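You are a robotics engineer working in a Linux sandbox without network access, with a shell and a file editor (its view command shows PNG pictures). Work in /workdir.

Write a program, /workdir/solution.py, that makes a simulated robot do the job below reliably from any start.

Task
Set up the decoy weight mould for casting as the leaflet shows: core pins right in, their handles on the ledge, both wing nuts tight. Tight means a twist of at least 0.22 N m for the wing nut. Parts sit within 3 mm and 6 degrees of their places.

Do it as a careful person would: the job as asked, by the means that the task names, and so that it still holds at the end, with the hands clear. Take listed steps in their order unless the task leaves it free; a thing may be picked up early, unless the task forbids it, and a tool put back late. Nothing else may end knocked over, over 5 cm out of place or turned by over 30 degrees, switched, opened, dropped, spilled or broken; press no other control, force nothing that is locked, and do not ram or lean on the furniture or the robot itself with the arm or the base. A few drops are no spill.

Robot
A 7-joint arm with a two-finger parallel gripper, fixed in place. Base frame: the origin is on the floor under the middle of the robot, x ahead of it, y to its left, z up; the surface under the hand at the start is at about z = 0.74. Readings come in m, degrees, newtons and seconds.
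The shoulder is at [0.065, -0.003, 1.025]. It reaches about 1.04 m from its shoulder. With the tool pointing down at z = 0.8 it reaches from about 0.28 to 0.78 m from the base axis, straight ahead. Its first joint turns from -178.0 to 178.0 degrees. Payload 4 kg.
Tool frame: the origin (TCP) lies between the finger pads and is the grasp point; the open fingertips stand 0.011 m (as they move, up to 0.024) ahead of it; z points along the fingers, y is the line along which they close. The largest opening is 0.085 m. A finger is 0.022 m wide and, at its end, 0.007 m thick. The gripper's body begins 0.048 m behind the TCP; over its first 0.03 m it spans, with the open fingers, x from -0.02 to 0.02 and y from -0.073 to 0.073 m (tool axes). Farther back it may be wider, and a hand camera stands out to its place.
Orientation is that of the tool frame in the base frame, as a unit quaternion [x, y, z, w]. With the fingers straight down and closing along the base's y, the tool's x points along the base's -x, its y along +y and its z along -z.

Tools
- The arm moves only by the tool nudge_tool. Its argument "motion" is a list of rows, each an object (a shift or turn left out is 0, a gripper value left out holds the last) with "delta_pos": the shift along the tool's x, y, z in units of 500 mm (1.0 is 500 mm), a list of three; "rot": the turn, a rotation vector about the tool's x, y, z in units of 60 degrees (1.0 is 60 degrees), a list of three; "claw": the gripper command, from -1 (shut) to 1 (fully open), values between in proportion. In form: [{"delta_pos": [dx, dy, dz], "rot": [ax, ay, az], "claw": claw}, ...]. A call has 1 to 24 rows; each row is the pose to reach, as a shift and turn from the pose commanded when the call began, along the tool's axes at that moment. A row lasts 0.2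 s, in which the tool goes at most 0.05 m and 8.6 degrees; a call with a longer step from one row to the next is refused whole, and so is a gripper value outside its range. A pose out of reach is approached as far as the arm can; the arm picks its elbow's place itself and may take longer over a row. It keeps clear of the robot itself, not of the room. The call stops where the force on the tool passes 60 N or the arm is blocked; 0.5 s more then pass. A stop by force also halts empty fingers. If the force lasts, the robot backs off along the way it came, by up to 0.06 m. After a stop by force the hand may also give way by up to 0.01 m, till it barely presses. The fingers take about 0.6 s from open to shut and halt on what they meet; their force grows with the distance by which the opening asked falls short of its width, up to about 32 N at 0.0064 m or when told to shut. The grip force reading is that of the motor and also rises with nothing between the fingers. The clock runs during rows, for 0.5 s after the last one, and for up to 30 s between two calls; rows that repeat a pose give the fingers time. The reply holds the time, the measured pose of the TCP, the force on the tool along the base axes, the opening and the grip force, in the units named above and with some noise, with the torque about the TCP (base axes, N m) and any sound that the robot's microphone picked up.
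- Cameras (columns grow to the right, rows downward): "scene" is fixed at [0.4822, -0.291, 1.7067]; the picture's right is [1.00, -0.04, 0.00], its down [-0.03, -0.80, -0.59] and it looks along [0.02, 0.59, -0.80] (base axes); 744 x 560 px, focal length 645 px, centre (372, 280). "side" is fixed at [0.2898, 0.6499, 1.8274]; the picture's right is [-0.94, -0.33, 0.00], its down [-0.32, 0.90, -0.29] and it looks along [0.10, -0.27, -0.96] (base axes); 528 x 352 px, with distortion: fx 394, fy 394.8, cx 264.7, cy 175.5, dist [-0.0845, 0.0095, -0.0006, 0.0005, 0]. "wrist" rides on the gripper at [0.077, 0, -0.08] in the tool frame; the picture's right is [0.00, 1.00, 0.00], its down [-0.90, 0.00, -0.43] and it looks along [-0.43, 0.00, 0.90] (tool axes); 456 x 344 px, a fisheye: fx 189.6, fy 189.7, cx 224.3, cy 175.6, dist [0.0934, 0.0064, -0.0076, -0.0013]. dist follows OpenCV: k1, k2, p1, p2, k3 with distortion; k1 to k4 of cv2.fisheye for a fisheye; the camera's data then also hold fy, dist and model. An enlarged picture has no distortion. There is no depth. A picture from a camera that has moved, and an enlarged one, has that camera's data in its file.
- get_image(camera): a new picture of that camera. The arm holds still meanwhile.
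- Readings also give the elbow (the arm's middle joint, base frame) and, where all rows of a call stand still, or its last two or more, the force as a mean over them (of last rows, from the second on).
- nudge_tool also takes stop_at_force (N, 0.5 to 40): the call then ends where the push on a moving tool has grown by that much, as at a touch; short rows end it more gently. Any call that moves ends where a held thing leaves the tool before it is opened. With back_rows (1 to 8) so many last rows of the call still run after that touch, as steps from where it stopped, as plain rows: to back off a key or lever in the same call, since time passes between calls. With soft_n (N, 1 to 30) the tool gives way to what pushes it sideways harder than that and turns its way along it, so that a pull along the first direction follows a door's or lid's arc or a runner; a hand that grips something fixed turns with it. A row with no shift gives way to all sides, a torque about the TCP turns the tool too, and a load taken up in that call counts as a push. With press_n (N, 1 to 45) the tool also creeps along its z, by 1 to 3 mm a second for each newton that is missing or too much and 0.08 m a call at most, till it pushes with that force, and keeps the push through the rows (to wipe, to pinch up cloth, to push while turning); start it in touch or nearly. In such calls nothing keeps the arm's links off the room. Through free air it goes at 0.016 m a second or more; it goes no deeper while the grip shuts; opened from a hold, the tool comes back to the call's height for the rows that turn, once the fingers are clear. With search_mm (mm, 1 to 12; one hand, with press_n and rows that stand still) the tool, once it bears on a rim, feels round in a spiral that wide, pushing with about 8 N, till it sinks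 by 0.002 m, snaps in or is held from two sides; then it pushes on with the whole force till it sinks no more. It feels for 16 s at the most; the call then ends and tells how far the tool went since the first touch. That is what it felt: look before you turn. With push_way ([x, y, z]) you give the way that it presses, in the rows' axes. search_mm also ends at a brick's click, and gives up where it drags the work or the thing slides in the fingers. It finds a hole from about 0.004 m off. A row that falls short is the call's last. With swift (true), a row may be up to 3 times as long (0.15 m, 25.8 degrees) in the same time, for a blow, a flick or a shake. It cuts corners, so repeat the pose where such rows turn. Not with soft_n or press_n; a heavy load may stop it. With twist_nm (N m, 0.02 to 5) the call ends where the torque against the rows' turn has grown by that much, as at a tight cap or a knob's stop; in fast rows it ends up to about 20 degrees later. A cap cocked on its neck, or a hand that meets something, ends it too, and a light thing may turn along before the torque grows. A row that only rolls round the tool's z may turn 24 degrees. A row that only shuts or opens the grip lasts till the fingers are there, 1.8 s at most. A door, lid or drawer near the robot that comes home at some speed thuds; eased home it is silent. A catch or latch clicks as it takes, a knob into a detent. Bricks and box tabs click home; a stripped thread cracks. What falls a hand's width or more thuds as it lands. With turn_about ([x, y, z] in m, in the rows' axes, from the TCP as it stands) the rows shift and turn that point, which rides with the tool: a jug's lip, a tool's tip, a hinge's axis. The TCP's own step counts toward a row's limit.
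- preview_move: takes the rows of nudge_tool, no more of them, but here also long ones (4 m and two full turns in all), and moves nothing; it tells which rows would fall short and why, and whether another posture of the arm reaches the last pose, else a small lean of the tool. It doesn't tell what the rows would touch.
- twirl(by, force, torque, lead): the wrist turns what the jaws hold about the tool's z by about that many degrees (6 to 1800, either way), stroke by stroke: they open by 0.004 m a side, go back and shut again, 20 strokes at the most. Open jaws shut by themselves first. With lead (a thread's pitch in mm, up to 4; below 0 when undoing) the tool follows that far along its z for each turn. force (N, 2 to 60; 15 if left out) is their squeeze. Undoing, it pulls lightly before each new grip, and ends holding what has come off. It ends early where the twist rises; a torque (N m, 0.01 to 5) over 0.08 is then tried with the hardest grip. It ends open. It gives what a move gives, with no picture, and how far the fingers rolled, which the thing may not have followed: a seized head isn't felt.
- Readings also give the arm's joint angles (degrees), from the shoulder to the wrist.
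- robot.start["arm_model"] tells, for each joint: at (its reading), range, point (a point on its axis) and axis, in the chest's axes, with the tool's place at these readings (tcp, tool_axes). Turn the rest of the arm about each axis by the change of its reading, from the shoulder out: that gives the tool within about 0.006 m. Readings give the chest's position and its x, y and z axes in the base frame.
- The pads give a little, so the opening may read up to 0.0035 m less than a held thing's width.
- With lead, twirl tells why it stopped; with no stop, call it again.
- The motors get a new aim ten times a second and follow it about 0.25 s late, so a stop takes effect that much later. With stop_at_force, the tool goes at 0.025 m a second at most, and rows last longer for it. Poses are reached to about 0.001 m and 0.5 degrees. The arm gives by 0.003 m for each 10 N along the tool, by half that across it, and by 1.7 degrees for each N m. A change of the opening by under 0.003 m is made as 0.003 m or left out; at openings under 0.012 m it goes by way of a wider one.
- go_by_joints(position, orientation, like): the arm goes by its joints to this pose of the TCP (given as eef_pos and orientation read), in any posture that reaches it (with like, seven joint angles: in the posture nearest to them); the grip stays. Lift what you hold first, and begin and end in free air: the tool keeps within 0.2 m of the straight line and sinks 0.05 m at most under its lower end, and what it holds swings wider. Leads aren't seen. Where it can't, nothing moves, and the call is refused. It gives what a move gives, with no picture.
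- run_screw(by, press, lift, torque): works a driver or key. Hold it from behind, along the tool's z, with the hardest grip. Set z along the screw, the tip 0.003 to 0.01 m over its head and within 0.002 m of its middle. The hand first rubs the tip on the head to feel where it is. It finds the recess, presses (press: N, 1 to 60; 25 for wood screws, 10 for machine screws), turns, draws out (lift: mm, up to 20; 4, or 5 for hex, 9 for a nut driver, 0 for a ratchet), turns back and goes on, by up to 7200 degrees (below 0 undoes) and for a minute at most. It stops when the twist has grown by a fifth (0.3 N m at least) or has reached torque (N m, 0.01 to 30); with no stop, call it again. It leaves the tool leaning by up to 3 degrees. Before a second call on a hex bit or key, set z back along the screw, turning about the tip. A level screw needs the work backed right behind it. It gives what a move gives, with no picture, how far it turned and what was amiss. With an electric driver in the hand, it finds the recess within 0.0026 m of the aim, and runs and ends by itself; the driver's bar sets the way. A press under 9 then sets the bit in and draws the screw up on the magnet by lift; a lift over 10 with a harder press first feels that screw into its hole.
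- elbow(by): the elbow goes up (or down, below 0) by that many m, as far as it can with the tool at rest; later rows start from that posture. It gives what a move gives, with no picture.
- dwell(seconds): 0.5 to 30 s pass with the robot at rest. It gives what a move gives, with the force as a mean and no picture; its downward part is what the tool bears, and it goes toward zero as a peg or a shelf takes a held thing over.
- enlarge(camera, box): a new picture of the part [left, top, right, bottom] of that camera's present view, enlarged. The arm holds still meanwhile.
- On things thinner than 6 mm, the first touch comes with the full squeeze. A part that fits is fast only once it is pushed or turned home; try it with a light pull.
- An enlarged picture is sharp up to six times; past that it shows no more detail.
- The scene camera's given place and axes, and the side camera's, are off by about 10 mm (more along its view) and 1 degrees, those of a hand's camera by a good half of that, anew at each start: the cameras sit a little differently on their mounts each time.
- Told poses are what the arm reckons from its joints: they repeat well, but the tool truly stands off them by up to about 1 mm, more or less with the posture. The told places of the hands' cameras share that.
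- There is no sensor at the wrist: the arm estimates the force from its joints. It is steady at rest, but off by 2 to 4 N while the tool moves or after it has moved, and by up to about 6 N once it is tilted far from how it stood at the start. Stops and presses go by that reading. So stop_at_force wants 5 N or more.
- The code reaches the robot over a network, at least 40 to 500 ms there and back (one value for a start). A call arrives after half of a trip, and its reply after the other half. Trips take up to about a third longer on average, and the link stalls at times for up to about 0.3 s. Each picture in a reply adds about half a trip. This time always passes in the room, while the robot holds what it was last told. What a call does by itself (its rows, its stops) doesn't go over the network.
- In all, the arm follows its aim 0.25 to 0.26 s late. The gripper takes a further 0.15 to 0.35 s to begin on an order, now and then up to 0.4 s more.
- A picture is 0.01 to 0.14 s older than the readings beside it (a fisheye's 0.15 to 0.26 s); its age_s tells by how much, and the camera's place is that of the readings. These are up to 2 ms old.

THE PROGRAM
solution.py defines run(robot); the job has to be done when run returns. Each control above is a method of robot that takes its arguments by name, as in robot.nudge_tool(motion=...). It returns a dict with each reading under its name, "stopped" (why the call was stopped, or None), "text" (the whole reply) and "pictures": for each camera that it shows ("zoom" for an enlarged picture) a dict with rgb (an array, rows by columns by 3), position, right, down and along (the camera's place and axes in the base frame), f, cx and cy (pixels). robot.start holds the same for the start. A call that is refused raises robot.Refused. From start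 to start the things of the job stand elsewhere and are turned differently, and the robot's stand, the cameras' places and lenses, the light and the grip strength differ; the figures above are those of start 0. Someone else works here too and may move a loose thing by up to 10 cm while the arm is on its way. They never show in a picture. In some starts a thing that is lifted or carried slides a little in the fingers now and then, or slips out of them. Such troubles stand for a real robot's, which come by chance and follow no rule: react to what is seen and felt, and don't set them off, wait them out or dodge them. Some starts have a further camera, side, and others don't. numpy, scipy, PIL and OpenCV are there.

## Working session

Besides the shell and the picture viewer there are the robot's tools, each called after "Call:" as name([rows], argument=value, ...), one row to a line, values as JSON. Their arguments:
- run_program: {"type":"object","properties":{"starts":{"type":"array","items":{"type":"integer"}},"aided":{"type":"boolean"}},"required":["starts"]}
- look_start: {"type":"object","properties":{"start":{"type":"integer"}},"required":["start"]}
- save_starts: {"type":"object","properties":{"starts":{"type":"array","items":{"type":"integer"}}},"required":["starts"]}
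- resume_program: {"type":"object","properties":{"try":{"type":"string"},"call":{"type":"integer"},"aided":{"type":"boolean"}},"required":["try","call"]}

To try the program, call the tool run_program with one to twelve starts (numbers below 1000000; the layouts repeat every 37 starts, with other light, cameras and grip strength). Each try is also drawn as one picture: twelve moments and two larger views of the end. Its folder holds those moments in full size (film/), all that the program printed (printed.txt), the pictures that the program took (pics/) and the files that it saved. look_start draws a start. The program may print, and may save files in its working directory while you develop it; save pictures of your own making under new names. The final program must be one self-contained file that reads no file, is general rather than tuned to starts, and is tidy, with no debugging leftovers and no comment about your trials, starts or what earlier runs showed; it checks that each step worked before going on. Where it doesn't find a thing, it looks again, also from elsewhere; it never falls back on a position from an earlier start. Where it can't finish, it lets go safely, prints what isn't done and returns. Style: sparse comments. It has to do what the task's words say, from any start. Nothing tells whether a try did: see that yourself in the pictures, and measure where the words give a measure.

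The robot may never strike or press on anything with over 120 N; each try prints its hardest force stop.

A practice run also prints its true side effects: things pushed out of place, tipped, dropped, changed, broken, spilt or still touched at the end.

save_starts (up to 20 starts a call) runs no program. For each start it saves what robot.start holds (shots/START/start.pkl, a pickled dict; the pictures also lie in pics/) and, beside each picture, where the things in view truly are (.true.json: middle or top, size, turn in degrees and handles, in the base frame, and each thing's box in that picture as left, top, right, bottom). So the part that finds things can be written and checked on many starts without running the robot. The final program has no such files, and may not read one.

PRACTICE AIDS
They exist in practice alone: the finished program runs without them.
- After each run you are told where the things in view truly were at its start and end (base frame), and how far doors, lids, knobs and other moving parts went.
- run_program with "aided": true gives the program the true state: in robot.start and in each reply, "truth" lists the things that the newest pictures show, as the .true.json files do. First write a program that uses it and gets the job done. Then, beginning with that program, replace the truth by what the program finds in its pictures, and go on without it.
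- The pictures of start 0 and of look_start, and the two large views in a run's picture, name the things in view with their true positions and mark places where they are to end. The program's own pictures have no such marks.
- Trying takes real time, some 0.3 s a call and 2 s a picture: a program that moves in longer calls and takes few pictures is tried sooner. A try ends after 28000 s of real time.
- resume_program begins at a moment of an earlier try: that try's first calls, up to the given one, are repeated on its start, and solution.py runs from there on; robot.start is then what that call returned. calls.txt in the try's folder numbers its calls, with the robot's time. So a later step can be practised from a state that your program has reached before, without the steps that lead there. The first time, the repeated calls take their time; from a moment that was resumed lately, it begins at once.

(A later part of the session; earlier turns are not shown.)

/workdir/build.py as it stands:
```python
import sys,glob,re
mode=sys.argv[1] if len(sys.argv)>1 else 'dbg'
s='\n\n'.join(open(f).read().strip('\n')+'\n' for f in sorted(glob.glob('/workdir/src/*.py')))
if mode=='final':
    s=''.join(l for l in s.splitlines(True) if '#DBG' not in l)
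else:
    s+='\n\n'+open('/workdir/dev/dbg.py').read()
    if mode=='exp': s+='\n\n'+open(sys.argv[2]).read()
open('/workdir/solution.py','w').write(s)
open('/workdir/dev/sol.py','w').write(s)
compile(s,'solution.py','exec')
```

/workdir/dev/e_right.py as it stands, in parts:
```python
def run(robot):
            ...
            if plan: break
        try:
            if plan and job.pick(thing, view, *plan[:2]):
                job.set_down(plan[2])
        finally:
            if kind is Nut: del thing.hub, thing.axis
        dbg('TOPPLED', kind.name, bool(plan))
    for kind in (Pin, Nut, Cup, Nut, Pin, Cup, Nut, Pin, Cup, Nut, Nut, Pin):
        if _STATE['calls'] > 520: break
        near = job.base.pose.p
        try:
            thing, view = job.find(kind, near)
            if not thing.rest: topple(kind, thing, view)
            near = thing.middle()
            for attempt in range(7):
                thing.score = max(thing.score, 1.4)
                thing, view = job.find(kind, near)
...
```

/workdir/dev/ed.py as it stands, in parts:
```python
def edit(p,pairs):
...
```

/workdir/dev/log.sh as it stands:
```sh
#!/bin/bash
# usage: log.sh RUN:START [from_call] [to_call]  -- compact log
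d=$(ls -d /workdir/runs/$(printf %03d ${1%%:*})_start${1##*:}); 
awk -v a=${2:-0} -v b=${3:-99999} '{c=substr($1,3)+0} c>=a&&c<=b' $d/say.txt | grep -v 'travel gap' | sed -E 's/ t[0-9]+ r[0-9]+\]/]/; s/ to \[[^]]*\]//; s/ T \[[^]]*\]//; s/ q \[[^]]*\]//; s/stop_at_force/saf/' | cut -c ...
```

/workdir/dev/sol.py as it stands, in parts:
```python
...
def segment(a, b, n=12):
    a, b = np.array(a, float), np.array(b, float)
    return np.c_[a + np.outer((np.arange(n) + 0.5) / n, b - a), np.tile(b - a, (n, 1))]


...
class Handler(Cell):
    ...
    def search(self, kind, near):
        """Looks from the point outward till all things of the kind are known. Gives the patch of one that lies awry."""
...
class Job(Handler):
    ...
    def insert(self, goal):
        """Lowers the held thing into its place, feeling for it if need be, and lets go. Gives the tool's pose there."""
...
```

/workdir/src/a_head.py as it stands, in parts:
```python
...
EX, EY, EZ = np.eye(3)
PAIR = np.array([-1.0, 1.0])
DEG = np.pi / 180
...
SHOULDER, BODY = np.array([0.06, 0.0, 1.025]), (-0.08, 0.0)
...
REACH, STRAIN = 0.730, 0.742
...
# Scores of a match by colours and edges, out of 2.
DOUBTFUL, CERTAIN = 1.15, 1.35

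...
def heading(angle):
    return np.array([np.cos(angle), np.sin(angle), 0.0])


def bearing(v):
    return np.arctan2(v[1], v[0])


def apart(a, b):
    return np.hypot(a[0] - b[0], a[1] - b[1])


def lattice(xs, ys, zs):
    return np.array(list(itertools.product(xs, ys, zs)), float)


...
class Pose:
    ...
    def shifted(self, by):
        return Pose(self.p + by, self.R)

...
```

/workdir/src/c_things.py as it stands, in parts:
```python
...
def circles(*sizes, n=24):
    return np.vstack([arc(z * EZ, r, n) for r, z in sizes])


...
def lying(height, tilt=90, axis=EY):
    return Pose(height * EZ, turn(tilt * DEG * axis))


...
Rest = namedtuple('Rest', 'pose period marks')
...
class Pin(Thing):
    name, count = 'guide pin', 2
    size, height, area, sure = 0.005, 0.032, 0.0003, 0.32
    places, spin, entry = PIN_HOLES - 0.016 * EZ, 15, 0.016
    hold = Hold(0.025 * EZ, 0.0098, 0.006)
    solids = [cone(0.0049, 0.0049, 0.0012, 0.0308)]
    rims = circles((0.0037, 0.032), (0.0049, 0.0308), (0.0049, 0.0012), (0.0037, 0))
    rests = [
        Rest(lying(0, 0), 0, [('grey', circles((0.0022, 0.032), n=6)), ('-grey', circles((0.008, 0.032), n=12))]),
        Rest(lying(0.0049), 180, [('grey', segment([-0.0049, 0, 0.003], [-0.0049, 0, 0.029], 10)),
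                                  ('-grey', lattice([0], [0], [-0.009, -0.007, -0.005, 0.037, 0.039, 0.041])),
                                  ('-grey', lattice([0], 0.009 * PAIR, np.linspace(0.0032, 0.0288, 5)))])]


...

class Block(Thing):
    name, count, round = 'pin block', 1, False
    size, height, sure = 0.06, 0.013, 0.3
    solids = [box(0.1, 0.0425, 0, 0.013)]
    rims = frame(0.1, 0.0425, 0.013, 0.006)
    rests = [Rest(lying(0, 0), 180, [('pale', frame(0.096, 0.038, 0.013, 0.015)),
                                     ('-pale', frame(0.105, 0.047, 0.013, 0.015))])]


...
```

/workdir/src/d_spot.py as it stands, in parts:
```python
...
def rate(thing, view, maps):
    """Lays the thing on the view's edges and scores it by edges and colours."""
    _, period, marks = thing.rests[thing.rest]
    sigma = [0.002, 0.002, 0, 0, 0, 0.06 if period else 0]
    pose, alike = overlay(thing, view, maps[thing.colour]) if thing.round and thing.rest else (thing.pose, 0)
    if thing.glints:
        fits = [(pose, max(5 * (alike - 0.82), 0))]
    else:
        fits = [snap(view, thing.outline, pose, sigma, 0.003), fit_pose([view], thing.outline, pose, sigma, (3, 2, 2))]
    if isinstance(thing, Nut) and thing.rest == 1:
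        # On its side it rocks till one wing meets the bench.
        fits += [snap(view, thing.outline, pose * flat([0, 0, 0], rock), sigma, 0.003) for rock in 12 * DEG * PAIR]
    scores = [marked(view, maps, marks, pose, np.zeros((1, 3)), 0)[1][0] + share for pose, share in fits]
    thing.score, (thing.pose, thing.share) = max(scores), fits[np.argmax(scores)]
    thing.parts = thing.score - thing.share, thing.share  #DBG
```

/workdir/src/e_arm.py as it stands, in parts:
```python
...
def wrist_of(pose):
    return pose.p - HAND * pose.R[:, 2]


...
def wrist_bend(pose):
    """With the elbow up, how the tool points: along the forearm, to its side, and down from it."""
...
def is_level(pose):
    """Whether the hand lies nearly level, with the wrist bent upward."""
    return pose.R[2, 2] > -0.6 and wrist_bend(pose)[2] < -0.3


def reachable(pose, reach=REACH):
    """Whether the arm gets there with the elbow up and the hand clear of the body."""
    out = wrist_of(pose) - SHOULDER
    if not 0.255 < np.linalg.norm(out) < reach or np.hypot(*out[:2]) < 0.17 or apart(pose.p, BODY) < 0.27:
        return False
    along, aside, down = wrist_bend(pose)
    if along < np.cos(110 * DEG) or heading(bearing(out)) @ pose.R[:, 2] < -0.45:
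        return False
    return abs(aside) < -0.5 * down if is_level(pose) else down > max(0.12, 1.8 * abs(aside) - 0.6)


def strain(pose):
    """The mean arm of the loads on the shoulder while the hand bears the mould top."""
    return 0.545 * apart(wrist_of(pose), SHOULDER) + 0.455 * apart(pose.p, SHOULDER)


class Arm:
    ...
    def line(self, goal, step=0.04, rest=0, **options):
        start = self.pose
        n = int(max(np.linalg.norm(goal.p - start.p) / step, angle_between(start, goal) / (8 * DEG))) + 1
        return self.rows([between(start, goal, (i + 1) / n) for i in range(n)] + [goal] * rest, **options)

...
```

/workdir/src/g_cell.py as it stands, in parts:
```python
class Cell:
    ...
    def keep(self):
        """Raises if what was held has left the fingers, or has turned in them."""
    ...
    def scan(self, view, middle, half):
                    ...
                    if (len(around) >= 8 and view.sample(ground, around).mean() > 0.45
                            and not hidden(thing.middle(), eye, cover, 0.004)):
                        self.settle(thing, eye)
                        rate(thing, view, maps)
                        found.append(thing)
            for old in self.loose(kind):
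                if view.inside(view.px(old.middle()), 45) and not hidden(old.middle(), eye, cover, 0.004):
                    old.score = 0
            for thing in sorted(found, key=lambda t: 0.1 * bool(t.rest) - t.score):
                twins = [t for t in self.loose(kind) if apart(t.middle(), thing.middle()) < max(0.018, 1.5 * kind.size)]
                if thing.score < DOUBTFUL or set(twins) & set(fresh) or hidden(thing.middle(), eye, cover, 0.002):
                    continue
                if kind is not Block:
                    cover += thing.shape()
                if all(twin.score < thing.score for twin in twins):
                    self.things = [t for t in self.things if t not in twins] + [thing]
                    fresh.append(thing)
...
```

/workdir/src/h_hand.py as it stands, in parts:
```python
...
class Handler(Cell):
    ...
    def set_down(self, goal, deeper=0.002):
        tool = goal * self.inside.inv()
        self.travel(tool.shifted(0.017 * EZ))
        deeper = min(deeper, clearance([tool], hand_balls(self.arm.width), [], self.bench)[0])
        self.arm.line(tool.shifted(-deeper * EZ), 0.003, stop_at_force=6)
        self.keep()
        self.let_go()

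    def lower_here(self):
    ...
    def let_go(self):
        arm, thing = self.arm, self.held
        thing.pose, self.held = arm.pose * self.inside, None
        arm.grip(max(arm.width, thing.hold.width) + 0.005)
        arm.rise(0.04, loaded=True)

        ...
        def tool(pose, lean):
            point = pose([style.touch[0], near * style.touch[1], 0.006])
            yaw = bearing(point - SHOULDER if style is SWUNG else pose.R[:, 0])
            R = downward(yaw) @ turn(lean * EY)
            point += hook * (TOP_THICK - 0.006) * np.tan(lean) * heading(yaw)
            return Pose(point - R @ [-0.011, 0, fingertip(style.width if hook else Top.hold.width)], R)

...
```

```bash
cd /workdir && W=200 dev/log.sh 33:232 91 190 | grep -E "scan|STATE|gripped" | sed -E "s/\('(core pin|guide pin|brass collar|wing nut|mould top|pin block)'[^)]*\),? ?//g; s/\('pouring cup', 0[^)]*\),? ?//g" | head -24; grep -hE "STATE pouring cup . rest 1" runs/033*/say.txt | sed -E 's/.*truth., //' | tr '\n' ' '; cd dev; N=$(grep -E "patch [0-9]+ pouring" ../runs/033_start232/say.txt | sed -E 's/.*patch ([0-9]+) .*/\1/' | head -6 | paste -sd,); python3 t_lying3.py cup 33:232/$N && cp ../m1.png /tmp/a.png && python3 t_lying3.py pin 33:228/60,62,66 33:240/32,34,36 && python3 -c "
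from PIL import Image
a,b=Image.open('/tmp/a.png'),Image.open('/workdir/m1.png'); c=Image.new('RGB',(max(a.width,b.width),a.height+b.height)); c.paste(a,(0,0)); c.paste(b,(0,a.height)); c.save('/workdir/m1.png')"
```

```text
[c94] scan 27 [('pouring cup', 1, [1.0, 0.35], [103.8, -174.9, -2.9])]
[c99] gripped 0.0259 off [0.95,-0.22,0.62]
[c106] scan 28 [('pouring cup', 1, [1.0, 0.47], [146.0, -182.9, -2.9]), ('wing nut', 0, [1.0, 0.63], 
[c108] scan 29 [('pouring cup', 1, [1.0, 0.28], [145.9, -182.5, -2.9])]
[c112] gripped 0.0259 off [-0.04,0.15,-0.06]
[c119] scan 30 [('pouring cup', 1, [1.0, 0.43], [147.5, -183.5, -2.9]), ('wing nut', 0, [1.0, 0.59], 
[c121] scan 31 [('pouring cup', 1, [1.0, 0.3], [146.7, -183.1, -2.9]), ]
[c125] gripped 0.0259 off [-0.5,-0.65,0.01]
[c132] scan 32 [('pouring cup', 1, [1.0, 0.46], [145.1, -183.0, -2.9]), ('wing nut', 0, [1.0, 0.65], 
[c134] scan 33 [('pouring cup', 1, [1.0, 0.31], [144.8, -182.8, -2.9])]
[c138] gripped 0.0259 off [-0.03,0.06,0.12]
[c145] scan 34 [('pouring cup', 1, [1.0, 0.39], [146.3, -182.4, -2.9]), ('wing nut', 0, [1.0, 0.63], 
[c147] scan 35 [('pouring cup', 1, [1.0, 0.29], [145.6, -181.6, -2.9]), ]
[c147] STATE pouring cup 0 rest 1 ('truth', [-0.6, -0.4, -0.1], 129.0, 75)
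[c152] gripped 0.0259 off [0.28,0.28,-0.01]
[c159] scan 37 [('pouring cup', 1, [1.0, 0.3], [152.8, -195.9, -2.9]), ]
[c163] gripped 0.0259 off [0.07,-0.35,0.18]
[c171] scan 38 [('pouring cup', 1, [0.98, 0.47], [170.8, -216.0, -2.9]), ('wing nut', 0, [1.0, 0.54], 
[c173] scan 39 [('pouring cup', 1, [0.98, 0.29], [170.9, -216.0, -2.9])]
[c177] gripped 0.0256 off [-0.08,0.03,-0.13]
[c184] scan 40 [('pouring cup', 1, [1.0, 0.47], [170.8, -216.1, -2.9]), ]
[c186] scan 41 [('pouring cup', 1, [0.96, 0.36], [170.6, -216.0, -2.9])]
[c190] gripped 0.0259 off [-0.32,-0.72,0.42]
[-0.0, -0.1, 0.3], -126.0, 84) [0.3, -0.5, 0.3], -126.0, 84) [-0.2, 0.1, 0.3], 46.0, 84) [0.9, -0.2, 1.3], 16.0, 76) [0.8, -0.6, 1.3], 16.0, 76) [-1.6, 0.8, -0.8], -6.0, 84) [-1.9, 0.9, -0.8], -180.0, 84) [0.6, -1.8, -0.7], -168.0, 84) [0.6, -1.8, -0.7], 34.0, 84) [-0.5, 0.2, -0.7], -157.0, 75) [-0.6, -0.4, -0.1], 129.0, 75) [-0.7, -0.4, -1.1], 86.0, 84) [0.5, -0.8, -0.3], -1.0, 84) 33:232 27 1 [1.   0.39] [1.0, 1.0, 1.0, 1.0]
33:232 29 1 [1.   0.31] [1.0, 1.0, 1.0, 1.0]
33:232 31 1 [1.   0.31] [1.0, 1.0, 1.0, 1.0]
33:232 33 1 [1.   0.27] [1.0, 1.0, 1.0, 1.0]
33:232 37 1 [1.   0.33] [1.0, 1.0, 1.0, 1.0]
33:232 39 1 [0.94 0.36] [1.0, 0.91, 1.0, 1.0]
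33:228 60 1 [1.   0.53] [1.0, 1.0, 1.0]
33:228 62 1 [1.   0.32] [1.0, 1.0, 1.0]
33:228 66 1 [1.   0.34] [1.0, 1.0, 1.0]
33:240 32 1 [1.   0.32] [1.0, 1.0, 1.0]
33:240 34 1 [1.   0.66] [1.0, 1.0, 1.0]
33:240 36 1 [1.   0.27] [1.0, 1.0, 1.0]
```

View /workdir/m1.png

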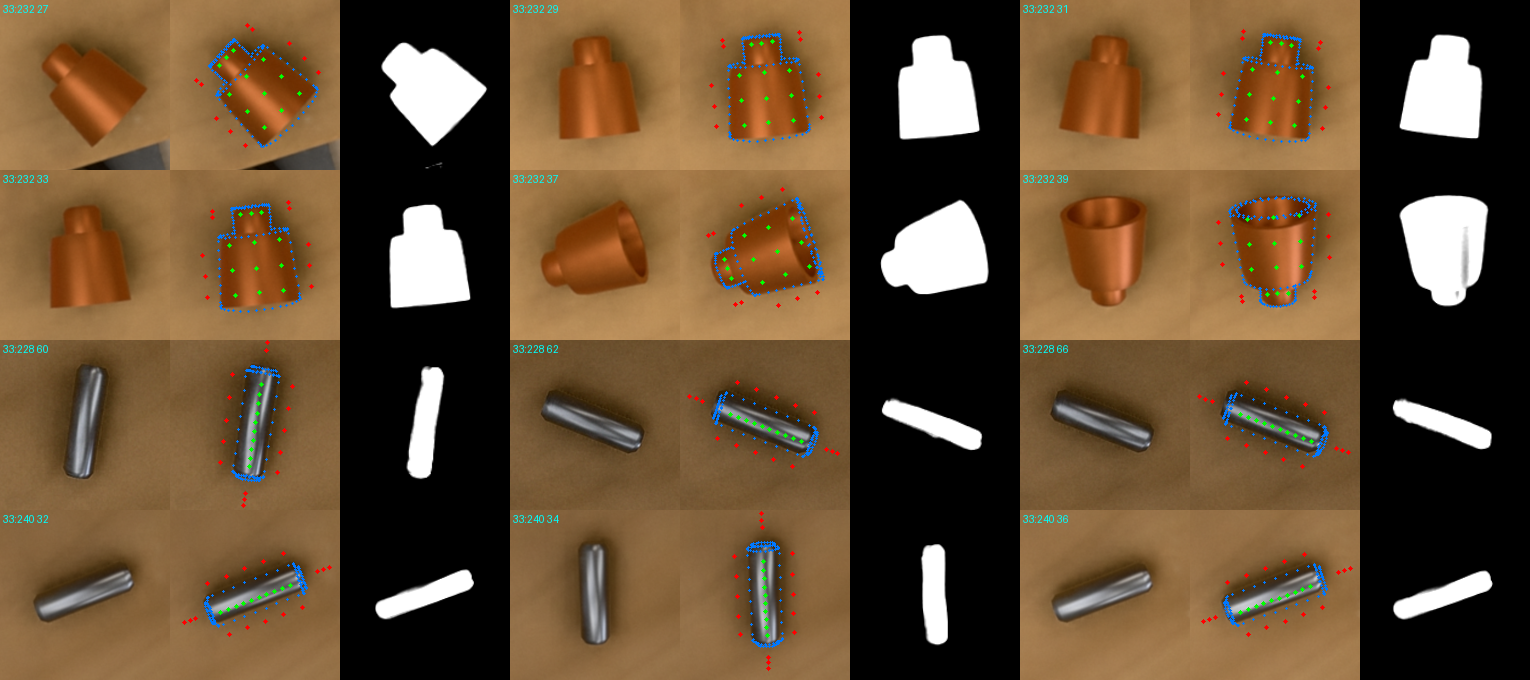

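```bash
cd /workdir && f() { W=200 dev/log.sh $1 $2 $3 | grep -E "plan|STATE|gripped|saf': 6|TROUBLE|left the" | sed -E 's/ F \[[^]]*\]//; s/wing nut //; s/stopped in row ([0-9]+): the force.*/stop \1/' | cut -c1-110; }; f 33:227 105 152; f 33:227 201 259;  f 33:228 147 179; echo; f 33:222 66 117
```

```text
[c105] STATE 0 rest 1 ('truth', [-1.7, 0.2, -0.2], 96.0, 96)
[c105] plan lean 0 slack 0.018 cost 1.686
[c110] gripped 0.0151 off [-0.24,-0.01,-0.37]
[c113] rows 6 {'saf': 6} err [0.,-0.1,0.5] [0.1,0.1,0.2] w 0.0151  
[c121] STATE 1 rest 1 ('truth', [-1.1, 0.8, -0.2], 176.0, 96)
[c121] plan lean 0 slack 0.018 cost 2.026
[c126] gripped 0.0149 off [1.03,-1.44,-7.28]
[c129] rows 6 {'saf': 6} err [-0.7,-0.3,7.3] [0.1,0.2,-0.1] w 0.0149 stop 6
[c137] STATE 2 rest 1 ('truth', [-1.1, 1.3, -0.2], 47.0, 96)
[c137] plan lean -13 slack 0.018 cost 1.672
[c142] gripped 0.0149 off [-2.45,5.93,-5.31]
[c147] rows 7 {'saf': 6} err [-0.6,0.2,-0.1] [0.2,0.3,0.] w 0.0149  
[c152] STATE 3 rest 0 ('truth', [-1.6, 1.3, -0.0], 12.0, 0)
[c201] STATE 0 rest 2 ('truth', [-1.5, 0.2, -0.0], -46.0, 123)
[c201] plan lean 0 slack 0.018 cost 1.207
[c206] gripped 0.04 off [-0.07,0.7,-0.31]
[c209] rows 6 {'saf': 6} err [0.1,-0.1,0.9] [-0.1,0.2,-0.2] w 0.04  
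[c213] STATE 1 rest 1 ('truth', [-1.2, 0.6, -0.2], 72.0, 96)
[c213] plan lean 30 slack 0.018 cost 2.378
[c218] gripped 0 off [0.1,-0.26,-0.35]
[c223] STATE 2 rest 1 ('truth', [-1.4, 0.7, -0.2], 103.0, 96)
[c223] plan lean -8 slack 0.018 cost 3.53
[c229] gripped 0.0252 off [0.87,-1.84,-4.98]
[c237] rows 7 {'saf': 6} err [0.8,-0.2,1.3] [0.3,-0.2,-0.3] w 0.0156  
[c242] STATE 3 rest 1 ('truth', [-2.0, 0.5, -0.2], 163.0, 96)
[c242] plan lean -13 slack 0.018 cost 1.474
[c247] gripped 0.026 off [-0.97,-1.82,-3.07]
[c254] rows 7 {'saf': 6} err [-0.,0.,0.1] [0.,-0.3,-0.3] w 0.0163  
[c259] STATE 4 rest 0 ('truth', [-1.4, 1.0, -0.0], -24.0, 0)
[c147] STATE 0 rest 1 ('truth', [0.4, -0.8, -0.1], -79.0, 96)
[c147] plan lean 0 slack 0.018 cost 1.282
[c152] gripped 0.0151 off [3.16,4.49,-8.1]
[c155] rows 6 {'saf': 6} err [-0.4,-0.6,9.] [-0.,-0.2,0.1] w 0.0151 stop 5
[c165] STATE 1 rest 1 ('truth', [-0.1, -1.4, -0.1], 36.0, 96)
[c165] plan lean -13 slack 0.018 cost 0.9655
[c170] gripped 0.0256 off [-0.28,1.5,-3.14]
[c174] rows 6 {'saf': 6} err [0.7,-0.1,0.9] [-0.,0.2,-0.3] w 0.0256  
[c179] STATE 2 rest 0 ('truth', [0.1, -1.4, 0.1], -45.0, 0)

[c66] STATE guide pin 0 rest 1 ('truth', [1.3, -0.5, 1.1], 101.0, 90)
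[c66] plan guide pin lean 0 slack 0.018 cost 0.6391
[c71] gripped 0.0097 off [0.21,-0.28,0.22]
[c75] rows 6 {'saf': 6} err [0.4,0.1,1.] [0.1,-0.,-0.1] w 0.0097  
[c79] STATE guide pin 1 rest 1 ('truth', [2.0, 1.0, 1.1], 78.0, 90)
[c79] plan guide pin lean -18 slack 0.018 cost 0.5902
[c84] gripped 0.0097 off [0.32,0.45,0.25]
[c88] rows 7 {'saf': 6} err [-0.2,0.5,10.4] [0.,0.4,0.1] w 0.0097 stop 6
[c93] STATE guide pin 2 rest 1 ('truth', [1.9, -0.5, 1.1], 93.0, 90)
[c93] plan guide pin lean 0 slack 0.018 cost 0.647
[c98] gripped 0.0101 off [0.03,0.29,0.24]
[c102] rows 6 {'saf': 6} err [0.2,0.1,1.1] [-0.3,0.1,-0.] w 0.0101  
[c106] STATE guide pin 3 rest 1 ('truth', [0.5, 0.2, 1.1], 148.0, 90)
[c106] plan guide pin lean -18 slack 0.018 cost 0.5895
[c111] gripped 0.0094 off [0.06,-0.37,-1.66]
[c115] rows 15  err [0.3,-0.5,7.5] [-17.2,59.8,0.1] w 0 stopped in row 2: the held thing left the tool 
[c117] TROUBLE a guide pin slipped out of the fingers
```

```bash
cd /workdir && W=230 dev/log.sh 33:222 85 90 | cut -c1-200; echo; grep -hE "'stop_at_force': 6" runs/033*/say.txt | grep -E "q \[[-0-9]+,[0-9]+,-" | sed -E 's/.*err (\[[^]]*\]).* F (\[[^]]*\]).* q (\[[^]]*\]) ?(stopped)?.*/\1 \2 \3 \4/' | paste - - | cut -c1-200; python3 - <<'E'
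import re,glob
mx=[]
for f in glob.glob('/workdir/runs/033*/say.txt'):
    for l in open(f):
        m=re.search(r' q \[([-\d,]+)\]',l)
        if m:
            q=list(map(int,m.group(1).split(',')))
            if abs(q[0])>45: mx.append((f.split('/')[-2][-3:],l.split()[0][1:],q))
print(len(mx),mx[:14])
E
```

```text
[c85] rows 5 {'saf': 20} err [-0.4,0.1,0.4] [0.,0.,0.] F [0.7,0.7,-0.5] w 0.0097  
[c86] rows 22  err [-0.,-0.1,-0.1] [0.1,-0.1,0.1] F [1.5,0.12,0.84] w 0.0097  
[c87] rows 15  err [-0.,0.3,0.1] [0.1,-0.1,0.1] F [0.92,-4.91,0.75] w 0.0097  
[c88] rows 7 {'saf': 6} err [-0.2,0.5,10.4] [0.,0.4,0.1] F [-0.5,-4.3,-0.1] w 0.0097 stopped in row 6: the force on the tool changed by as much as was asked 
[c89] rows 3  err [-0.1,0.3,-0.2] [-0.3,-0.5,0.] F [-1.05,-3.89,0.63] w 0.0144  
[c90] rows 5  err [-0.1,-0.1,0.] [-0.2,-0.6,0.1] F [0.,-4.6,-0.9] w 0.0144  

[-0.2,0.5,10.4] [-0.5,-4.3,-0.1] [-5,122,-80,5] stopped	[0.4,-0.4,-0.6] [-1.3,-4.6,1.7] [-3,138,-93,2] 
[1.1,-0.5,0.9] [-1.6,-4.4,2.9] [-12,131,-96,13] 	[-0.3,1.1,2.] [-0.9,0.4,5.1] [1,137,-103,-1] stopped
[0.2,0.1,1.2] [1.2,-3.2,2.4] [-6,132,-95,6] 	[0.6,0.,12.4] [-0.3,-3.9,1.6] [-3,135,-98,4] stopped
[0.5,0.2,1.4] [-0.8,-4.8,5.1] [-2,120,-73,2] 	[0.2,-0.3,1.4] [2.5,-2.2,6.8] [5,135,-102,-6] 
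[-0.,-0.4,0.1] [3.3,-3.2,3.7] [-30,134,-76,38] 	[-0.6,0.2,-0.1] [2.1,-2.9,2.8] [-31,122,-61,35] 
[0.3,-0.2,2.] [1.8,-4.4,5.2] [-12,115,-74,12] stopped	[-0.2,0.4,-0.2] [-0.8,-2.3,3.1] [17,117,-60,-16] 
[0.8,-0.2,1.3] [1.1,-4.5,6.1] [-14,125,-90,14] 	[-0.,0.,0.1] [0.,-4.,5.5] [-28,122,-64,31] 
[-0.1,0.5,0.8] [0.1,-5.1,6.8] [5,137,-103,-6] 	[0.3,-0.8,-0.3] [2.6,-5.3,4.] [51,118,-51,-58] 
[0.6,-0.5,0.1] [1.9,-2.6,4.8] [4,125,-90,-4] 	[0.1,-0.,-0.2] [2.1,-4.1,2.4] [13,123,-70,-16] 
[0.3,-0.4,-0.3] [0.6,-4.6,3.6] [-4,125,-90,4] 	[1.,0.6,12.7] [2.5,-5.,4.4] [2,115,-74,-2] stopped
[0.3,0.1,-1.] [1.,-3.9,2.3] [-11,117,-66,11] 	[-0.1,-0.9,0.6] [0.4,-3.3,6.1] [18,131,-76,-26] 
[-0.,-0.1,-0.4] [2.6,-3.5,4.] [-20,117,-67,20] 	[0.1,0.2,1.1] [0.8,-4.9,6.5] [-12,127,-90,13] 
[0.9,-0.4,1.3] [0.6,-0.7,2.3] [-5,135,-101,6] 	[0.3,0.2,0.2] [0.5,-0.3,-0.5] [5,139,-92,-12] 
[0.7,-0.1,0.9] [-0.3,0.1,-1.6] [-18,136,-95,20] 	[0.7,0.6,5.4] [1.4,0.4,0.2] [-9,125,-75,9] stopped
[0.8,-0.4,1.9] [0.7,-1.,1.9] [-6,135,-102,6] 	[0.4,0.4,1.7] [-0.9,-0.4,1.9] [0,133,-97,0] 
[0.1,-0.3,4.3] [1.3,-1.,0.1] [-22,136,-101,27] stopped	[0.2,0.4,1.4] [0.4,-0.8,2.7] [4,138,-105,-5] 
[0.7,0.1,1.3] [0.4,-1.6,1.5] [7,138,-106,-8] 	[-0.5,0.8,1.2] [-0.6,-1.4,1.9] [-14,136,-103,17] 
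[-0.1,0.3,7.8] [-2.8,2.7,3.] [6,132,-82,-5] stopped	[0.7,-0.4,0.7] [-2.1,0.8,4.2] [-14,136,-103,17] 
26 [('228', 'c524', [46, 78, 62, -82]), ('228', 'c527', [47, 78, 64, -83]), ('240', 'c40', [54, 113, 58, 16]), ('227', 'c43', [57, 107, 30, -96]), ('227', 'c44', [55, 108, 28, -96]), ('227', 'c45', [55, 108, 28, -96]), ('227', 'c46', [60, 107, 32, -96]), ('227', 'c269', [46, 111, 40, -130]), ('227', 'c272', [47, 110, 42, -130]), ('227', 'c302', [54, 115, 33, -102]), ('227', 'c303', [52, 115, 30, -102]), ('227', 'c304', [52, 115, 30, -102]), ('227', 'c305', [58, 114, 36, -103]), ('227', 'c335', [52, 119, -50, -56])]
```

```bash
cd /workdir && python3 - <<'E'
import sys; sys.path.insert(0,'dev')
from ed import edit
edit('e_arm.py',[
(("def reachable(","def strain("),'''def reachable(pose, reach=REACH):
    """Whether the arm gets there with the elbow up and the hand clear of the body."""
    out = wrist_of(pose) - SHOULDER
    d = np.linalg.norm(out)
    if not 0.255 < d < reach or np.hypot(*out[:2]) < 0.17 or apart(pose.p, BODY) < 0.27:
        return False
    along, aside, down = wrist_bend(pose)
    if along < np.cos(110 * DEG) or heading(bearing(out)) @ pose.R[:, 2] < -0.45:
        return False
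    if is_level(pose):
        return abs(aside) < -0.4 * down
    # A bent arm swings its elbow far out for a lean to the side.
    return down > 0.12 and (d > 0.64 or down > 2.2 * abs(aside) - 0.6)


'''),
])
edit('h_hand.py',[
("""        self.arm.line(tool.shifted(-deeper * EZ), 0.003, stop_at_force=6)
        self.keep()
        self.let_go()
""","""        for force in (6, 12):
            down = self.arm.line(tool.shifted(-deeper * EZ), 0.003, stop_at_force=force)
            self.keep()
            if down or self.arm.pose.p[2] < tool.p[2] + 0.002:
                break
        self.let_go()
"""),
])
edit('d_spot.py',[
("""    thing.score, (thing.pose, thing.share) = max(scores), fits[np.argmax(scores)]
""","""    # A rough match does for a thing that lies, as it is stood up and looked at again.
    thing.pose, thing.share = fits[np.argmax(scores)]
    thing.score, thing.share = np.array([max(scores), thing.share]) + LENIENCE * bool(thing.rest)
"""),
])
edit('g_cell.py',[("key=lambda t: 0.1 * bool(t.rest) - t.score","key=lambda t: 2 * LENIENCE * bool(t.rest) - t.score")])
edit('a_head.py',[("DOUBTFUL, CERTAIN = 1.15, 1.35","DOUBTFUL, CERTAIN, LENIENCE = 1.15, 1.35, 0.12")])
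edit('c_things.py',[
(("    rests = [\n        Rest(lying(0, 0), 0, [('copper'","class Block("),'''    flank = [('copper', lattice([0], [-0.008, 0, 0.008], [0.011, 0.019, 0.027])),
             ('copper', segment([0, -0.005, 0.002], [0, 0.005, 0.002], 3)),
             ('-copper', lattice([0], 0.012 * PAIR, [0, 0.002])),
             ('-copper', lattice([0], 0.017 * PAIR, [0.0133, 0.02, 0.0267]))]
    rests = [
        Rest(lying(0, 0), 0, [('copper', circles((0.005, 0.03), (0.0105, 0.03), n=12)),
                              ('-copper', circles((0.017, 0.027), n=16))]),
        Rest(lying(0.0103, 84.5), 360, flank), Rest(lying(0.008, 75.5), 360, flank)]


'''),
])
E
python3 build.py; cd dev; python3 t_lying3.py cup 33:232/27,29,31,33,37,39; python3 t_lying3.py pin 33:228/62,66 33:240/32,36; (time python3 t_far.py 400) 2>&1 | tail -12 | cut -c1-200
```

```text
33:232 27 2 [1.   0.66] [1.0, 1.0, 1.0, 1.0]
33:232 29 2 [1.   0.59] [1.0, 1.0, 1.0, 1.0]
33:232 31 2 [1.   0.59] [1.0, 1.0, 1.0, 1.0]
33:232 33 2 [1.   0.55] [1.0, 1.0, 1.0, 1.0]
33:232 37 2 [1.   0.53] [1.0, 1.0, 1.0, 1.0]
33:232 39 2 [0.98 0.65] [1.0, 0.97, 1.0, 1.0]
33:228 62 1 [1.   0.44] [1.0, 1.0, 1.0]
33:228 66 1 [1.   0.46] [1.0, 1.0, 1.0]
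33:240 32 1 [1.   0.44] [1.0, 1.0, 1.0]
33:240 36 1 [1.   0.39] [1.0, 1.0, 1.0]
400 ok 396 near 0 fail 4 swing 7 steps [245 141  11   3]
256 8 r 0.943 phi 82 oor False
314 9 r 0.946 phi 82 oor False
395 9 r 0.960 phi 78 oor False
238 13 r 0.969 phi 81 oor False

real	0m32.759s
user	1m1.168s
sys	0m0.197s
```

```bash
cd /workdir/dev; (time python3 t_mix.py 160) 2>&1 | tail -14 | cut -c1-200; python3 t_right.py 120 .70 2>&1 | tail -4 | cut -c1-400 | sed -n '1p;4p'
```

```text
132 17 depth 0.66 lat 0.23 yaw -88 r 0.640 ['Nut0 r0.72 try0']
22 15 depth 0.67 lat 0.19 yaw -48 r 0.646 ['Top0 r0.87 try5', 'Nut1 r0.74 try0']
85 14 depth 0.64 lat 0.29 yaw -45 r 0.646 ['Top0 r0.91 try5', 'Nut1 r0.76 try0']
158 8 depth 0.66 lat 0.26 yaw -44 r 0.654 ['Top0 r0.95 try0']
30 2 depth 0.66 lat 0.27 yaw -48 r 0.657 ['Nut1 r0.82 try0']
56 7 depth 0.68 lat 0.21 yaw -41 r 0.663 ['Nut1 r0.74 try0']
9 8 depth 0.69 lat 0.25 yaw -44 r 0.684 ['Top0 r0.97 try0', 'Nut1 r0.75 try0']
142 0 depth 0.73 lat 0.26 yaw -44 r 0.721 ['Top0 r0.95 try0']
138 12 depth 0.72 lat 0.29 yaw -45 r 0.724 ['Nut1 r0.60 try5']
60 3 depth 0.73 lat 0.29 yaw -49 r 0.733 ['Nut1 r0.60 try5']

real	1m39.707s
user	3m12.636s
sys	0m0.204s
[(('guide pin', 'ok', 1), 25), (('guide pin', 'ok', 2), 15), (('pouring cup', 'ok', 1), 32), (('pouring cup', 'ok', 2), 8), (('wing nut', 'ok', 1), 29), (('wing nut', 'ok', 2), 11)]
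[]
```

```bash
cd /workdir/dev; python3 t_mix.py 160 2>&1 | cut -c1-120 > /tmp/new.txt; cp sol.py /tmp/sol_new.py; (for f in /tmp/src_bak7/*.py; do cat $f; echo; echo; done; cat dbg.py) > sol.py; python3 t_mix.py 160 2>&1 | cut -c1-120 > /tmp/old.txt; cp /tmp/sol_new.py sol.py; head -1 /tmp/old.txt /tmp/new.txt; diff /tmp/old.txt /tmp/new.txt; cat /tmp/new.txt | head -12
```

```text
==> /tmp/old.txt <==
160 fail 12

==> /tmp/new.txt <==
160 fail 12
160 fail 12
100 15 depth 0.56 lat 0.31 yaw -47 r 0.583 ['Top0 r0.88 try5', 'Nut1 r0.78 try0']
6 8 depth 0.62 lat 0.32 yaw -46 r 0.639 ['Top0 r0.95 try0']
132 17 depth 0.66 lat 0.23 yaw -88 r 0.640 ['Nut0 r0.72 try0']
22 15 depth 0.67 lat 0.19 yaw -48 r 0.646 ['Top0 r0.87 try5', 'Nut1 r0.74 try0']
85 14 depth 0.64 lat 0.29 yaw -45 r 0.646 ['Top0 r0.91 try5', 'Nut1 r0.76 try0']
158 8 depth 0.66 lat 0.26 yaw -44 r 0.654 ['Top0 r0.95 try0']
30 2 depth 0.66 lat 0.27 yaw -48 r 0.657 ['Nut1 r0.82 try0']
56 7 depth 0.68 lat 0.21 yaw -41 r 0.663 ['Nut1 r0.74 try0']
9 8 depth 0.69 lat 0.25 yaw -44 r 0.684 ['Top0 r0.97 try0', 'Nut1 r0.75 try0']
142 0 depth 0.73 lat 0.26 yaw -44 r 0.721 ['Top0 r0.95 try0']
138 12 depth 0.72 lat 0.29 yaw -45 r 0.724 ['Nut1 r0.60 try5']
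```

```bash
cd /workdir && sed -i "s/> 520: break/> 400: break/" dev/e_right.py && python3 build.py exp dev/e_right.py && echo built
```

```text
built
```

Call:
run_program(starts=[228,240,232,229], aided=true)

```text
start 228: the program ran to its end; ended at 954 s after 437 calls; force stops 0; side effects: none; picture: runs/034_start228/film.png
truly, at the start (base frame, m): guide pin middle [0.644, 0.378, 0.76], turned -87.0 degrees; guide pin middle [0.541, 0.218, 0.756], turned 60.0 degrees; core pin middle [0.459, 0.38, 0.748], turned -128.0 degrees; pouring cup middle [0.52, 0.019, 0.755], turned -2.0 degrees; core pin middle [0.501, 0.319, 0.748], turned 92.0 degrees; pouring cup middle [0.756, 0.009, 0.755], turned -21.0 degrees; core pin middle [0.465, 0.263, 0.748], turned -81.0 degrees; pouring cup middle [0.731, 0.13, 0.755], turned -141.0 degrees; core pin middle [0.471, 0.121, 0.748], turned -110.0 degrees; pouring cup middle [0.667, 0.157, 0.755], turned 45.0 degrees; mould top middle [0.604, -0.172, 0.751], turned -169.0 degrees; brass collar middle [0.77, -0.272, 0.744], turned -29.0 degrees; brass collar middle [0.681, -0.408, 0.744], turned -72.0 degrees; wing nut middle [0.408, -0.048, 0.75], turned 35.0 degrees; wing nut middle [0.434, -0.136, 0.75], turned -171.0 degrees
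truly, at the end (base frame, m): guide pin middle [0.644, 0.378, 0.76], turned -87.0 degrees; guide pin middle [0.57, 0.21, 0.756], turned -6.0 degrees; core pin middle [0.459, 0.38, 0.748], turned -128.0 degrees; pouring cup middle [0.48, -0.061, 0.755], turned 145.0 degrees; core pin middle [0.501, 0.318, 0.748], turned 92.0 degrees; pouring cup middle [0.631, -0.299, 0.755], turned 153.0 degrees; core pin middle [0.465, 0.263, 0.748], turned -81.0 degrees; pouring cup middle [0.731, 0.13, 0.755], turned -141.0 degrees; core pin middle [0.471, 0.121, 0.748], turned -110.0 degrees; pouring cup middle [0.573, 0.271, 0.755], turned -107.0 degrees; mould top middle [0.604, -0.172, 0.751], turned -169.0 degrees; brass collar middle [0.77, -0.272, 0.744], turned -29.0 degrees; brass collar middle [0.681, -0.408, 0.744], turned -72.0 degrees; wing nut middle [0.541, -0.303, 0.75], turned -112.0 degrees; wing nut middle [0.54, -0.455, 0.75], turned 51.0 degrees; pin block middle [0.669, 0.329, 0.746], turned -87.0 degrees

start 240: the program ran to its end; ended at 519 s after 252 calls; force stops 0; side effects: none; picture: runs/034_start240/film.png
truly, at the start (base frame, m): guide pin middle [0.507, 0.211, 0.76], turned -75.0 degrees; guide pin middle [0.412, -0.11, 0.756], turned 116.0 degrees; core pin middle [0.392, 0.337, 0.748], turned 46.0 degrees; pouring cup middle [0.388, 0.221, 0.755], turned -153.0 degrees; core pin middle [0.411, 0.153, 0.748], turned -90.0 degrees; pouring cup middle [0.562, 0.331, 0.755], turned 53.0 degrees; core pin middle [0.399, 0.107, 0.748], turned -86.0 degrees; pouring cup middle [0.578, -0.18, 0.755], turned -47.0 degrees; core pin middle [0.313, -0.038, 0.748], turned 173.0 degrees; pouring cup middle [0.318, 0.273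, 0.755], turned -4.0 degrees; mould top middle [0.611, -0.463, 0.751], turned 79.0 degrees; brass collar middle [0.51, -0.428, 0.744], turned 48.0 degrees; brass collar middle [0.413, -0.33, 0.744], turned 32.0 degrees; wing nut middle [0.333, -0.257, 0.75], turned 66.0 degrees; wing nut middle [0.39, -0.438, 0.75], turned -102.0 degrees; pin block middle [0.541, 0.168, 0.746], turned -75.0 degrees
truly, at the end (base frame, m): guide pin middle [0.507, 0.211, 0.76], turned -75.0 degrees; guide pin middle [0.403, -0.381, 0.756], turned 43.0 degrees; core pin middle [0.392, 0.337, 0.748], turned 46.0 degrees; pouring cup middle [0.388, 0.221, 0.755], turned -153.0 degrees; core pin middle [0.411, 0.153, 0.748], turned -90.0 degrees; pouring cup middle [0.562, 0.331, 0.755], turned 53.0 degrees; core pin middle [0.399, 0.107, 0.748], turned -86.0 degrees; pouring cup middle [0.511, -0.331, 0.755], turned -13.0 degrees; core pin middle [0.313, -0.038, 0.748], turned 173.0 degrees; pouring cup middle [0.318, 0.273, 0.755], turned -4.0 degrees; mould top middle [0.611, -0.463, 0.751], turned 79.0 degrees; brass collar middle [0.51, -0.428, 0.744], turned 48.0 degrees; brass collar middle [0.413, -0.33, 0.744], turned 32.0 degrees; wing nut middle [0.333, -0.257, 0.75], turned 66.0 degrees; wing nut middle [0.39, -0.438, 0.75], turned -102.0 degrees

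start 232: the program ran to its end; ended at 664 s after 285 calls; force stops 0; side effects: none; picture: runs/034_start232/film.png
truly, at the start (base frame, m): guide pin middle [0.296, 0.603, 0.76], turned -44.0 degrees; guide pin middle [0.368, 0.533, 0.76], turned -44.0 degrees; core pin middle [0.144, 0.543, 0.748], turned 41.0 degrees; pouring cup middle [0.236, 0.583, 0.755], turned -142.0 degrees; core pin middle [0.217, 0.44, 0.748], turned 131.0 degrees; pouring cup middle [0.533, 0.491, 0.755], turned 151.0 degrees; core pin middle [0.3, 0.447, 0.748], turned -45.0 degrees; pouring cup middle [0.3, 0.387, 0.755], turned 136.0 degrees; core pin middle [0.441, 0.257, 0.748], turned -60.0 degrees; pouring cup middle [0.308, 0.334, 0.755], turned 52.0 degrees; mould top middle [0.756, 0.151, 0.751], turned 31.0 degrees; brass collar middle [0.735, -0.064, 0.744], turned -166.0 degrees; brass collar middle [0.34, 0.247, 0.744], turned -152.0 degrees; wing nut middle [0.498, 0.204, 0.75], turned -86.0 degrees; wing nut middle [0.569, 0.1, 0.75], turned 6.0 degrees; pin block middle [0.347, 0.584, 0.746], turned -44.0 degrees
truly, at the end (base frame, m): guide pin middle [0.296, 0.603, 0.76], turned -44.0 degrees; guide pin middle [0.601, 0.149, 0.756], turned -76.0 degrees; core pin middle [0.144, 0.543, 0.748], turned 41.0 degrees; pouring cup middle [0.236, 0.583, 0.755], turned -142.0 degrees; core pin middle [0.217, 0.44, 0.748], turned 131.0 degrees; pouring cup middle [0.272, 0.513, 0.755], turned 22.0 degrees; core pin middle [0.3, 0.447, 0.748], turned -45.0 degrees; pouring cup middle [0.3, 0.387, 0.755], turned 136.0 degrees; core pin middle [0.441, 0.257, 0.748], turned -60.0 degrees; pouring cup middle [0.63, -0.001, 0.755], turned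 -24.0 degrees; mould top middle [0.756, 0.151, 0.751], turned 31.0 degrees; brass collar middle [0.735, -0.064, 0.744], turned -166.0 degrees; brass collar middle [0.34, 0.247, 0.744], turned -152.0 degrees; wing nut middle [0.498, 0.204, 0.75], turned -86.0 degrees; wing nut middle [0.569, 0.1, 0.75], turned 6.0 degrees; decoy weight mould leaflet middle [0.755, 0.526, 0.873], turned -56.0 degrees

start 229: the program ran to its end; ended at 1034 s after 420 calls; force stops 0; side effects: none; picture: runs/034_start229/film.png
truly, at the start (base frame, m): guide pin middle [0.4, 0.569, 0.76], turned -58.0 degrees; guide pin middle [0.391, 0.231, 0.756], turned 35.0 degrees; core pin middle [0.145, 0.473, 0.748], turned 101.0 degrees; pouring cup middle [0.739, 0.264, 0.755], turned -36.0 degrees; core pin middle [0.248, 0.442, 0.748], turned 174.0 degrees; pouring cup middle [0.598, 0.458, 0.755], turned 61.0 degrees; core pin middle [0.438, 0.344, 0.748], turned -34.0 degrees; pouring cup middle [0.091, 0.415, 0.755], turned 11.0 degrees; core pin middle [0.395, 0.392, 0.748], turned -17.0 degrees; pouring cup middle [0.457, 0.213, 0.755], turned 47.0 degrees; mould top middle [0.818, 0.099, 0.751], turned -78.0 degrees; brass collar middle [0.646, -0.123, 0.744], turned -96.0 degrees; brass collar middle [0.689, 0.289, 0.744], turned 40.0 degrees; wing nut middle [0.554, -0.012, 0.75], turned 136.0 degrees; wing nut middle [0.704, -0.03, 0.75], turned 65.0 degrees; pin block middle [0.445, 0.538, 0.746], turned -58.0 degrees
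truly, at the end (base frame, m): guide pin middle [0.4, 0.569, 0.76], turned -58.0 degrees; guide pin middle [0.631, -0.029, 0.756], turned 117.0 degrees; core pin middle [0.145, 0.473, 0.748], turned 101.0 degrees; pouring cup middle [0.636, 0.06, 0.755], turned 51.0 degrees; core pin middle [0.248, 0.442, 0.748], turned 174.0 degrees; pouring cup middle [0.598, 0.458, 0.755], turned 61.0 degrees; core pin middle [0.438, 0.344, 0.748], turned -34.0 degrees; pouring cup middle [0.091, 0.415, 0.755], turned 11.0 degrees; core pin middle [0.395, 0.392, 0.748], turned -17.0 degrees; pouring cup middle [0.408, 0.268, 0.751], turned 47.0 degrees; mould top middle [0.818, 0.099, 0.751], turned -78.0 degrees; brass collar middle [0.646, -0.123, 0.744], turned -96.0 degrees; brass collar middle [0.689, 0.289, 0.744], turned 40.0 degrees; wing nut middle [0.329, 0.484, 0.75], turned 111.0 degrees; wing nut middle [0.718, 0.094, 0.75], turned -168.0 degrees; decoy weight mould leaflet middle [0.812, 0.432, 0.873], turned -46.0 degrees
```

```bash
cd /workdir && cat > dev/rsum.sh <<'E'
for d in /workdir/runs/$1_start*; do echo "== $(basename $d) $(tail -1 $d/printed.txt | cut -c1-100)"; grep -E "STATE|TOPPLED .* True|TROUBLE|gather|leant on|plain posture|stopped in" $d/say.txt | grep -vE "force on the tool changed|left the tool|^\[c1 " | sed -E 's/ t[0-9]+ r[0-9]+\]/]/; s/\(.truth., \[[^]]*\], [-0-9.]+, /t/; s/ to \[.* q / /; s/STATE //; s/guide pin/pin/; s/pouring cup/cup/; s/wing nut/nut/; s/TOPPLED/\nTOP/; s/ width.*//; s/ rest /r/; s/ True//' | cut -c1-75 | tr '\n' ' ' | cut -c1-1700; echo; done
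E
bash dev/rsum.sh 034
```

```text
== 034_start228 
[c45]  TOP pin [c48] gather pin [c64] gather pin [c77] gather pin [c90] gather pin [c103] gather pin [c116] gather pin [c129] gather pin [c144] gather pin [c157] pin 0r1 t90) [c170] pin 1r1 t90) [c185] pin 2r0 t0) [c199]  TOP nut [c202] nut 0r0 t0) [c215]  TOP cup [c217] cup 0r0 t0) [c231]  TOP nut [c234] nut 0r0 t0) [c247]  TOP pin [c250] gather pin [c263] pin 0r1 t90) [c278] pin 1r0 t180) [c291]  TOP cup [c294] cup 0r1 t84) [c308] plain posture [-28.4,15.9,1.,88.9,-0.4,75.1,0.7] [c310] cup 1r0 t0) [c314] nut 0r0 t0) [c326]  TOP pin [c328] pin 0r1 t90) [c340] pin 1r1 t90) [c355] pin 2r0 t180) [c368]  TOP cup [c371] cup 0r2 t75) [c387] cup 1r0 t0) [c391] nut 0r0 t0) [c395] nut 0r0 t0) [c407]  TOP pin [c410] gather pin [c423] pin 0r1 t90) [c437] pin 1r0 t180) 

== 034_start229 
[c61]  TOP pin [c63] pin 0r1 t90) [c77] pin 1r0 t180) [c94]  TOP nut [c97] nut 0r1 t96) [c111] nut 1r1 t96) [c126] nut 2r0 t0) [c137] TROUBLE a cup slipped out of the fingers [c153]  TOP nut [c156] nut 0r2 t123) [c169] nut 1r1 t96) [c184] nut 2r0 t0) [c197]  TOP pin [c199] gather pin [c214] pin 0r1 t90) [c229] pin 1r0 t0) [c242]  TOP cup [c244] cup 0r1 t75) [c258] cup 1r0 t0) [c273]  TOP nut [c276] nut 0r1 t96) [c291] nut 1r1 t96) [c305] nut 2r0 t0) [c317]  TOP pin [c320] pin 0r1 t90) [c334] gather pin [c348] pin 1r1 t90) [c362] pin 2r0 t0) [c373] TROUBLE a cup slipped out of the fingers [c391]  TOP nut [c394] nut 0r2 t123) [c407] nut 1r1 t96) [c420] nut 2r0 t0) 

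== 034_start232 
[c47]  TOP pin [c50] pin 0r1 t90) [c66] pin 1r0 t0) [c70] nut 0r0 t0) [c83]  TOP cup [c86] cup 0r1 t77) [c92] cup 1r1 t77) [c106] cup 2r0 t0) [c110] nut 0r0 t0) [c123]  TOP pin [c125] pin 0r1 t90) [c139] pin 1r0 t0) [c151]  TOP cup [c154] cup 0r1 t84) [c171] cup 1r0 t0) [c175] nut 0r0 t0) [c187]  TOP pin [c189] pin 0r1 t90) [c203] pin 1r0 t180) [c216]  TOP cup [c219] cup 0r1 t84) [c234] cup 1r0 t0) [c238] nut 0r0 t0) [c242] nut 0r0 t0) [c255]  TOP pin [c257] pin 0r1 t90) [c271] pin 1r1 t90) [c285] pin 2r0 t0) 

== 034_start240 
[c49]  TOP pin [c51] pin 0r1 t90) [c65] pin 1r0 t180) [c73] nut 0r0 t0) [c85]  TOP cup [c87] cup 0r0 t0) [c91] nut 0r0 t0) [c104]  TOP pin [c106] pin 0r1 t90) [c115] pin 1r1 t90) [c127] pin 2r0 t0) [c141]  TOP cup [c143] cup 0r2 t75) [c157] cup 1r0 t0) [c161] nut 0r0 t0) [c174]  TOP pin [c176] pin 0r1 t90) [c189] pin 1r1 t90) [c203] pin 2r0 t0) [c215]  TOP cup [c217] cup 0r1 t84) [c231] cup 1r0 t0) [c235] nut 0r0 t0) [c239] nut 0r0 t0) [c250] TROUBLE a pin slipped out of the fingers 
```

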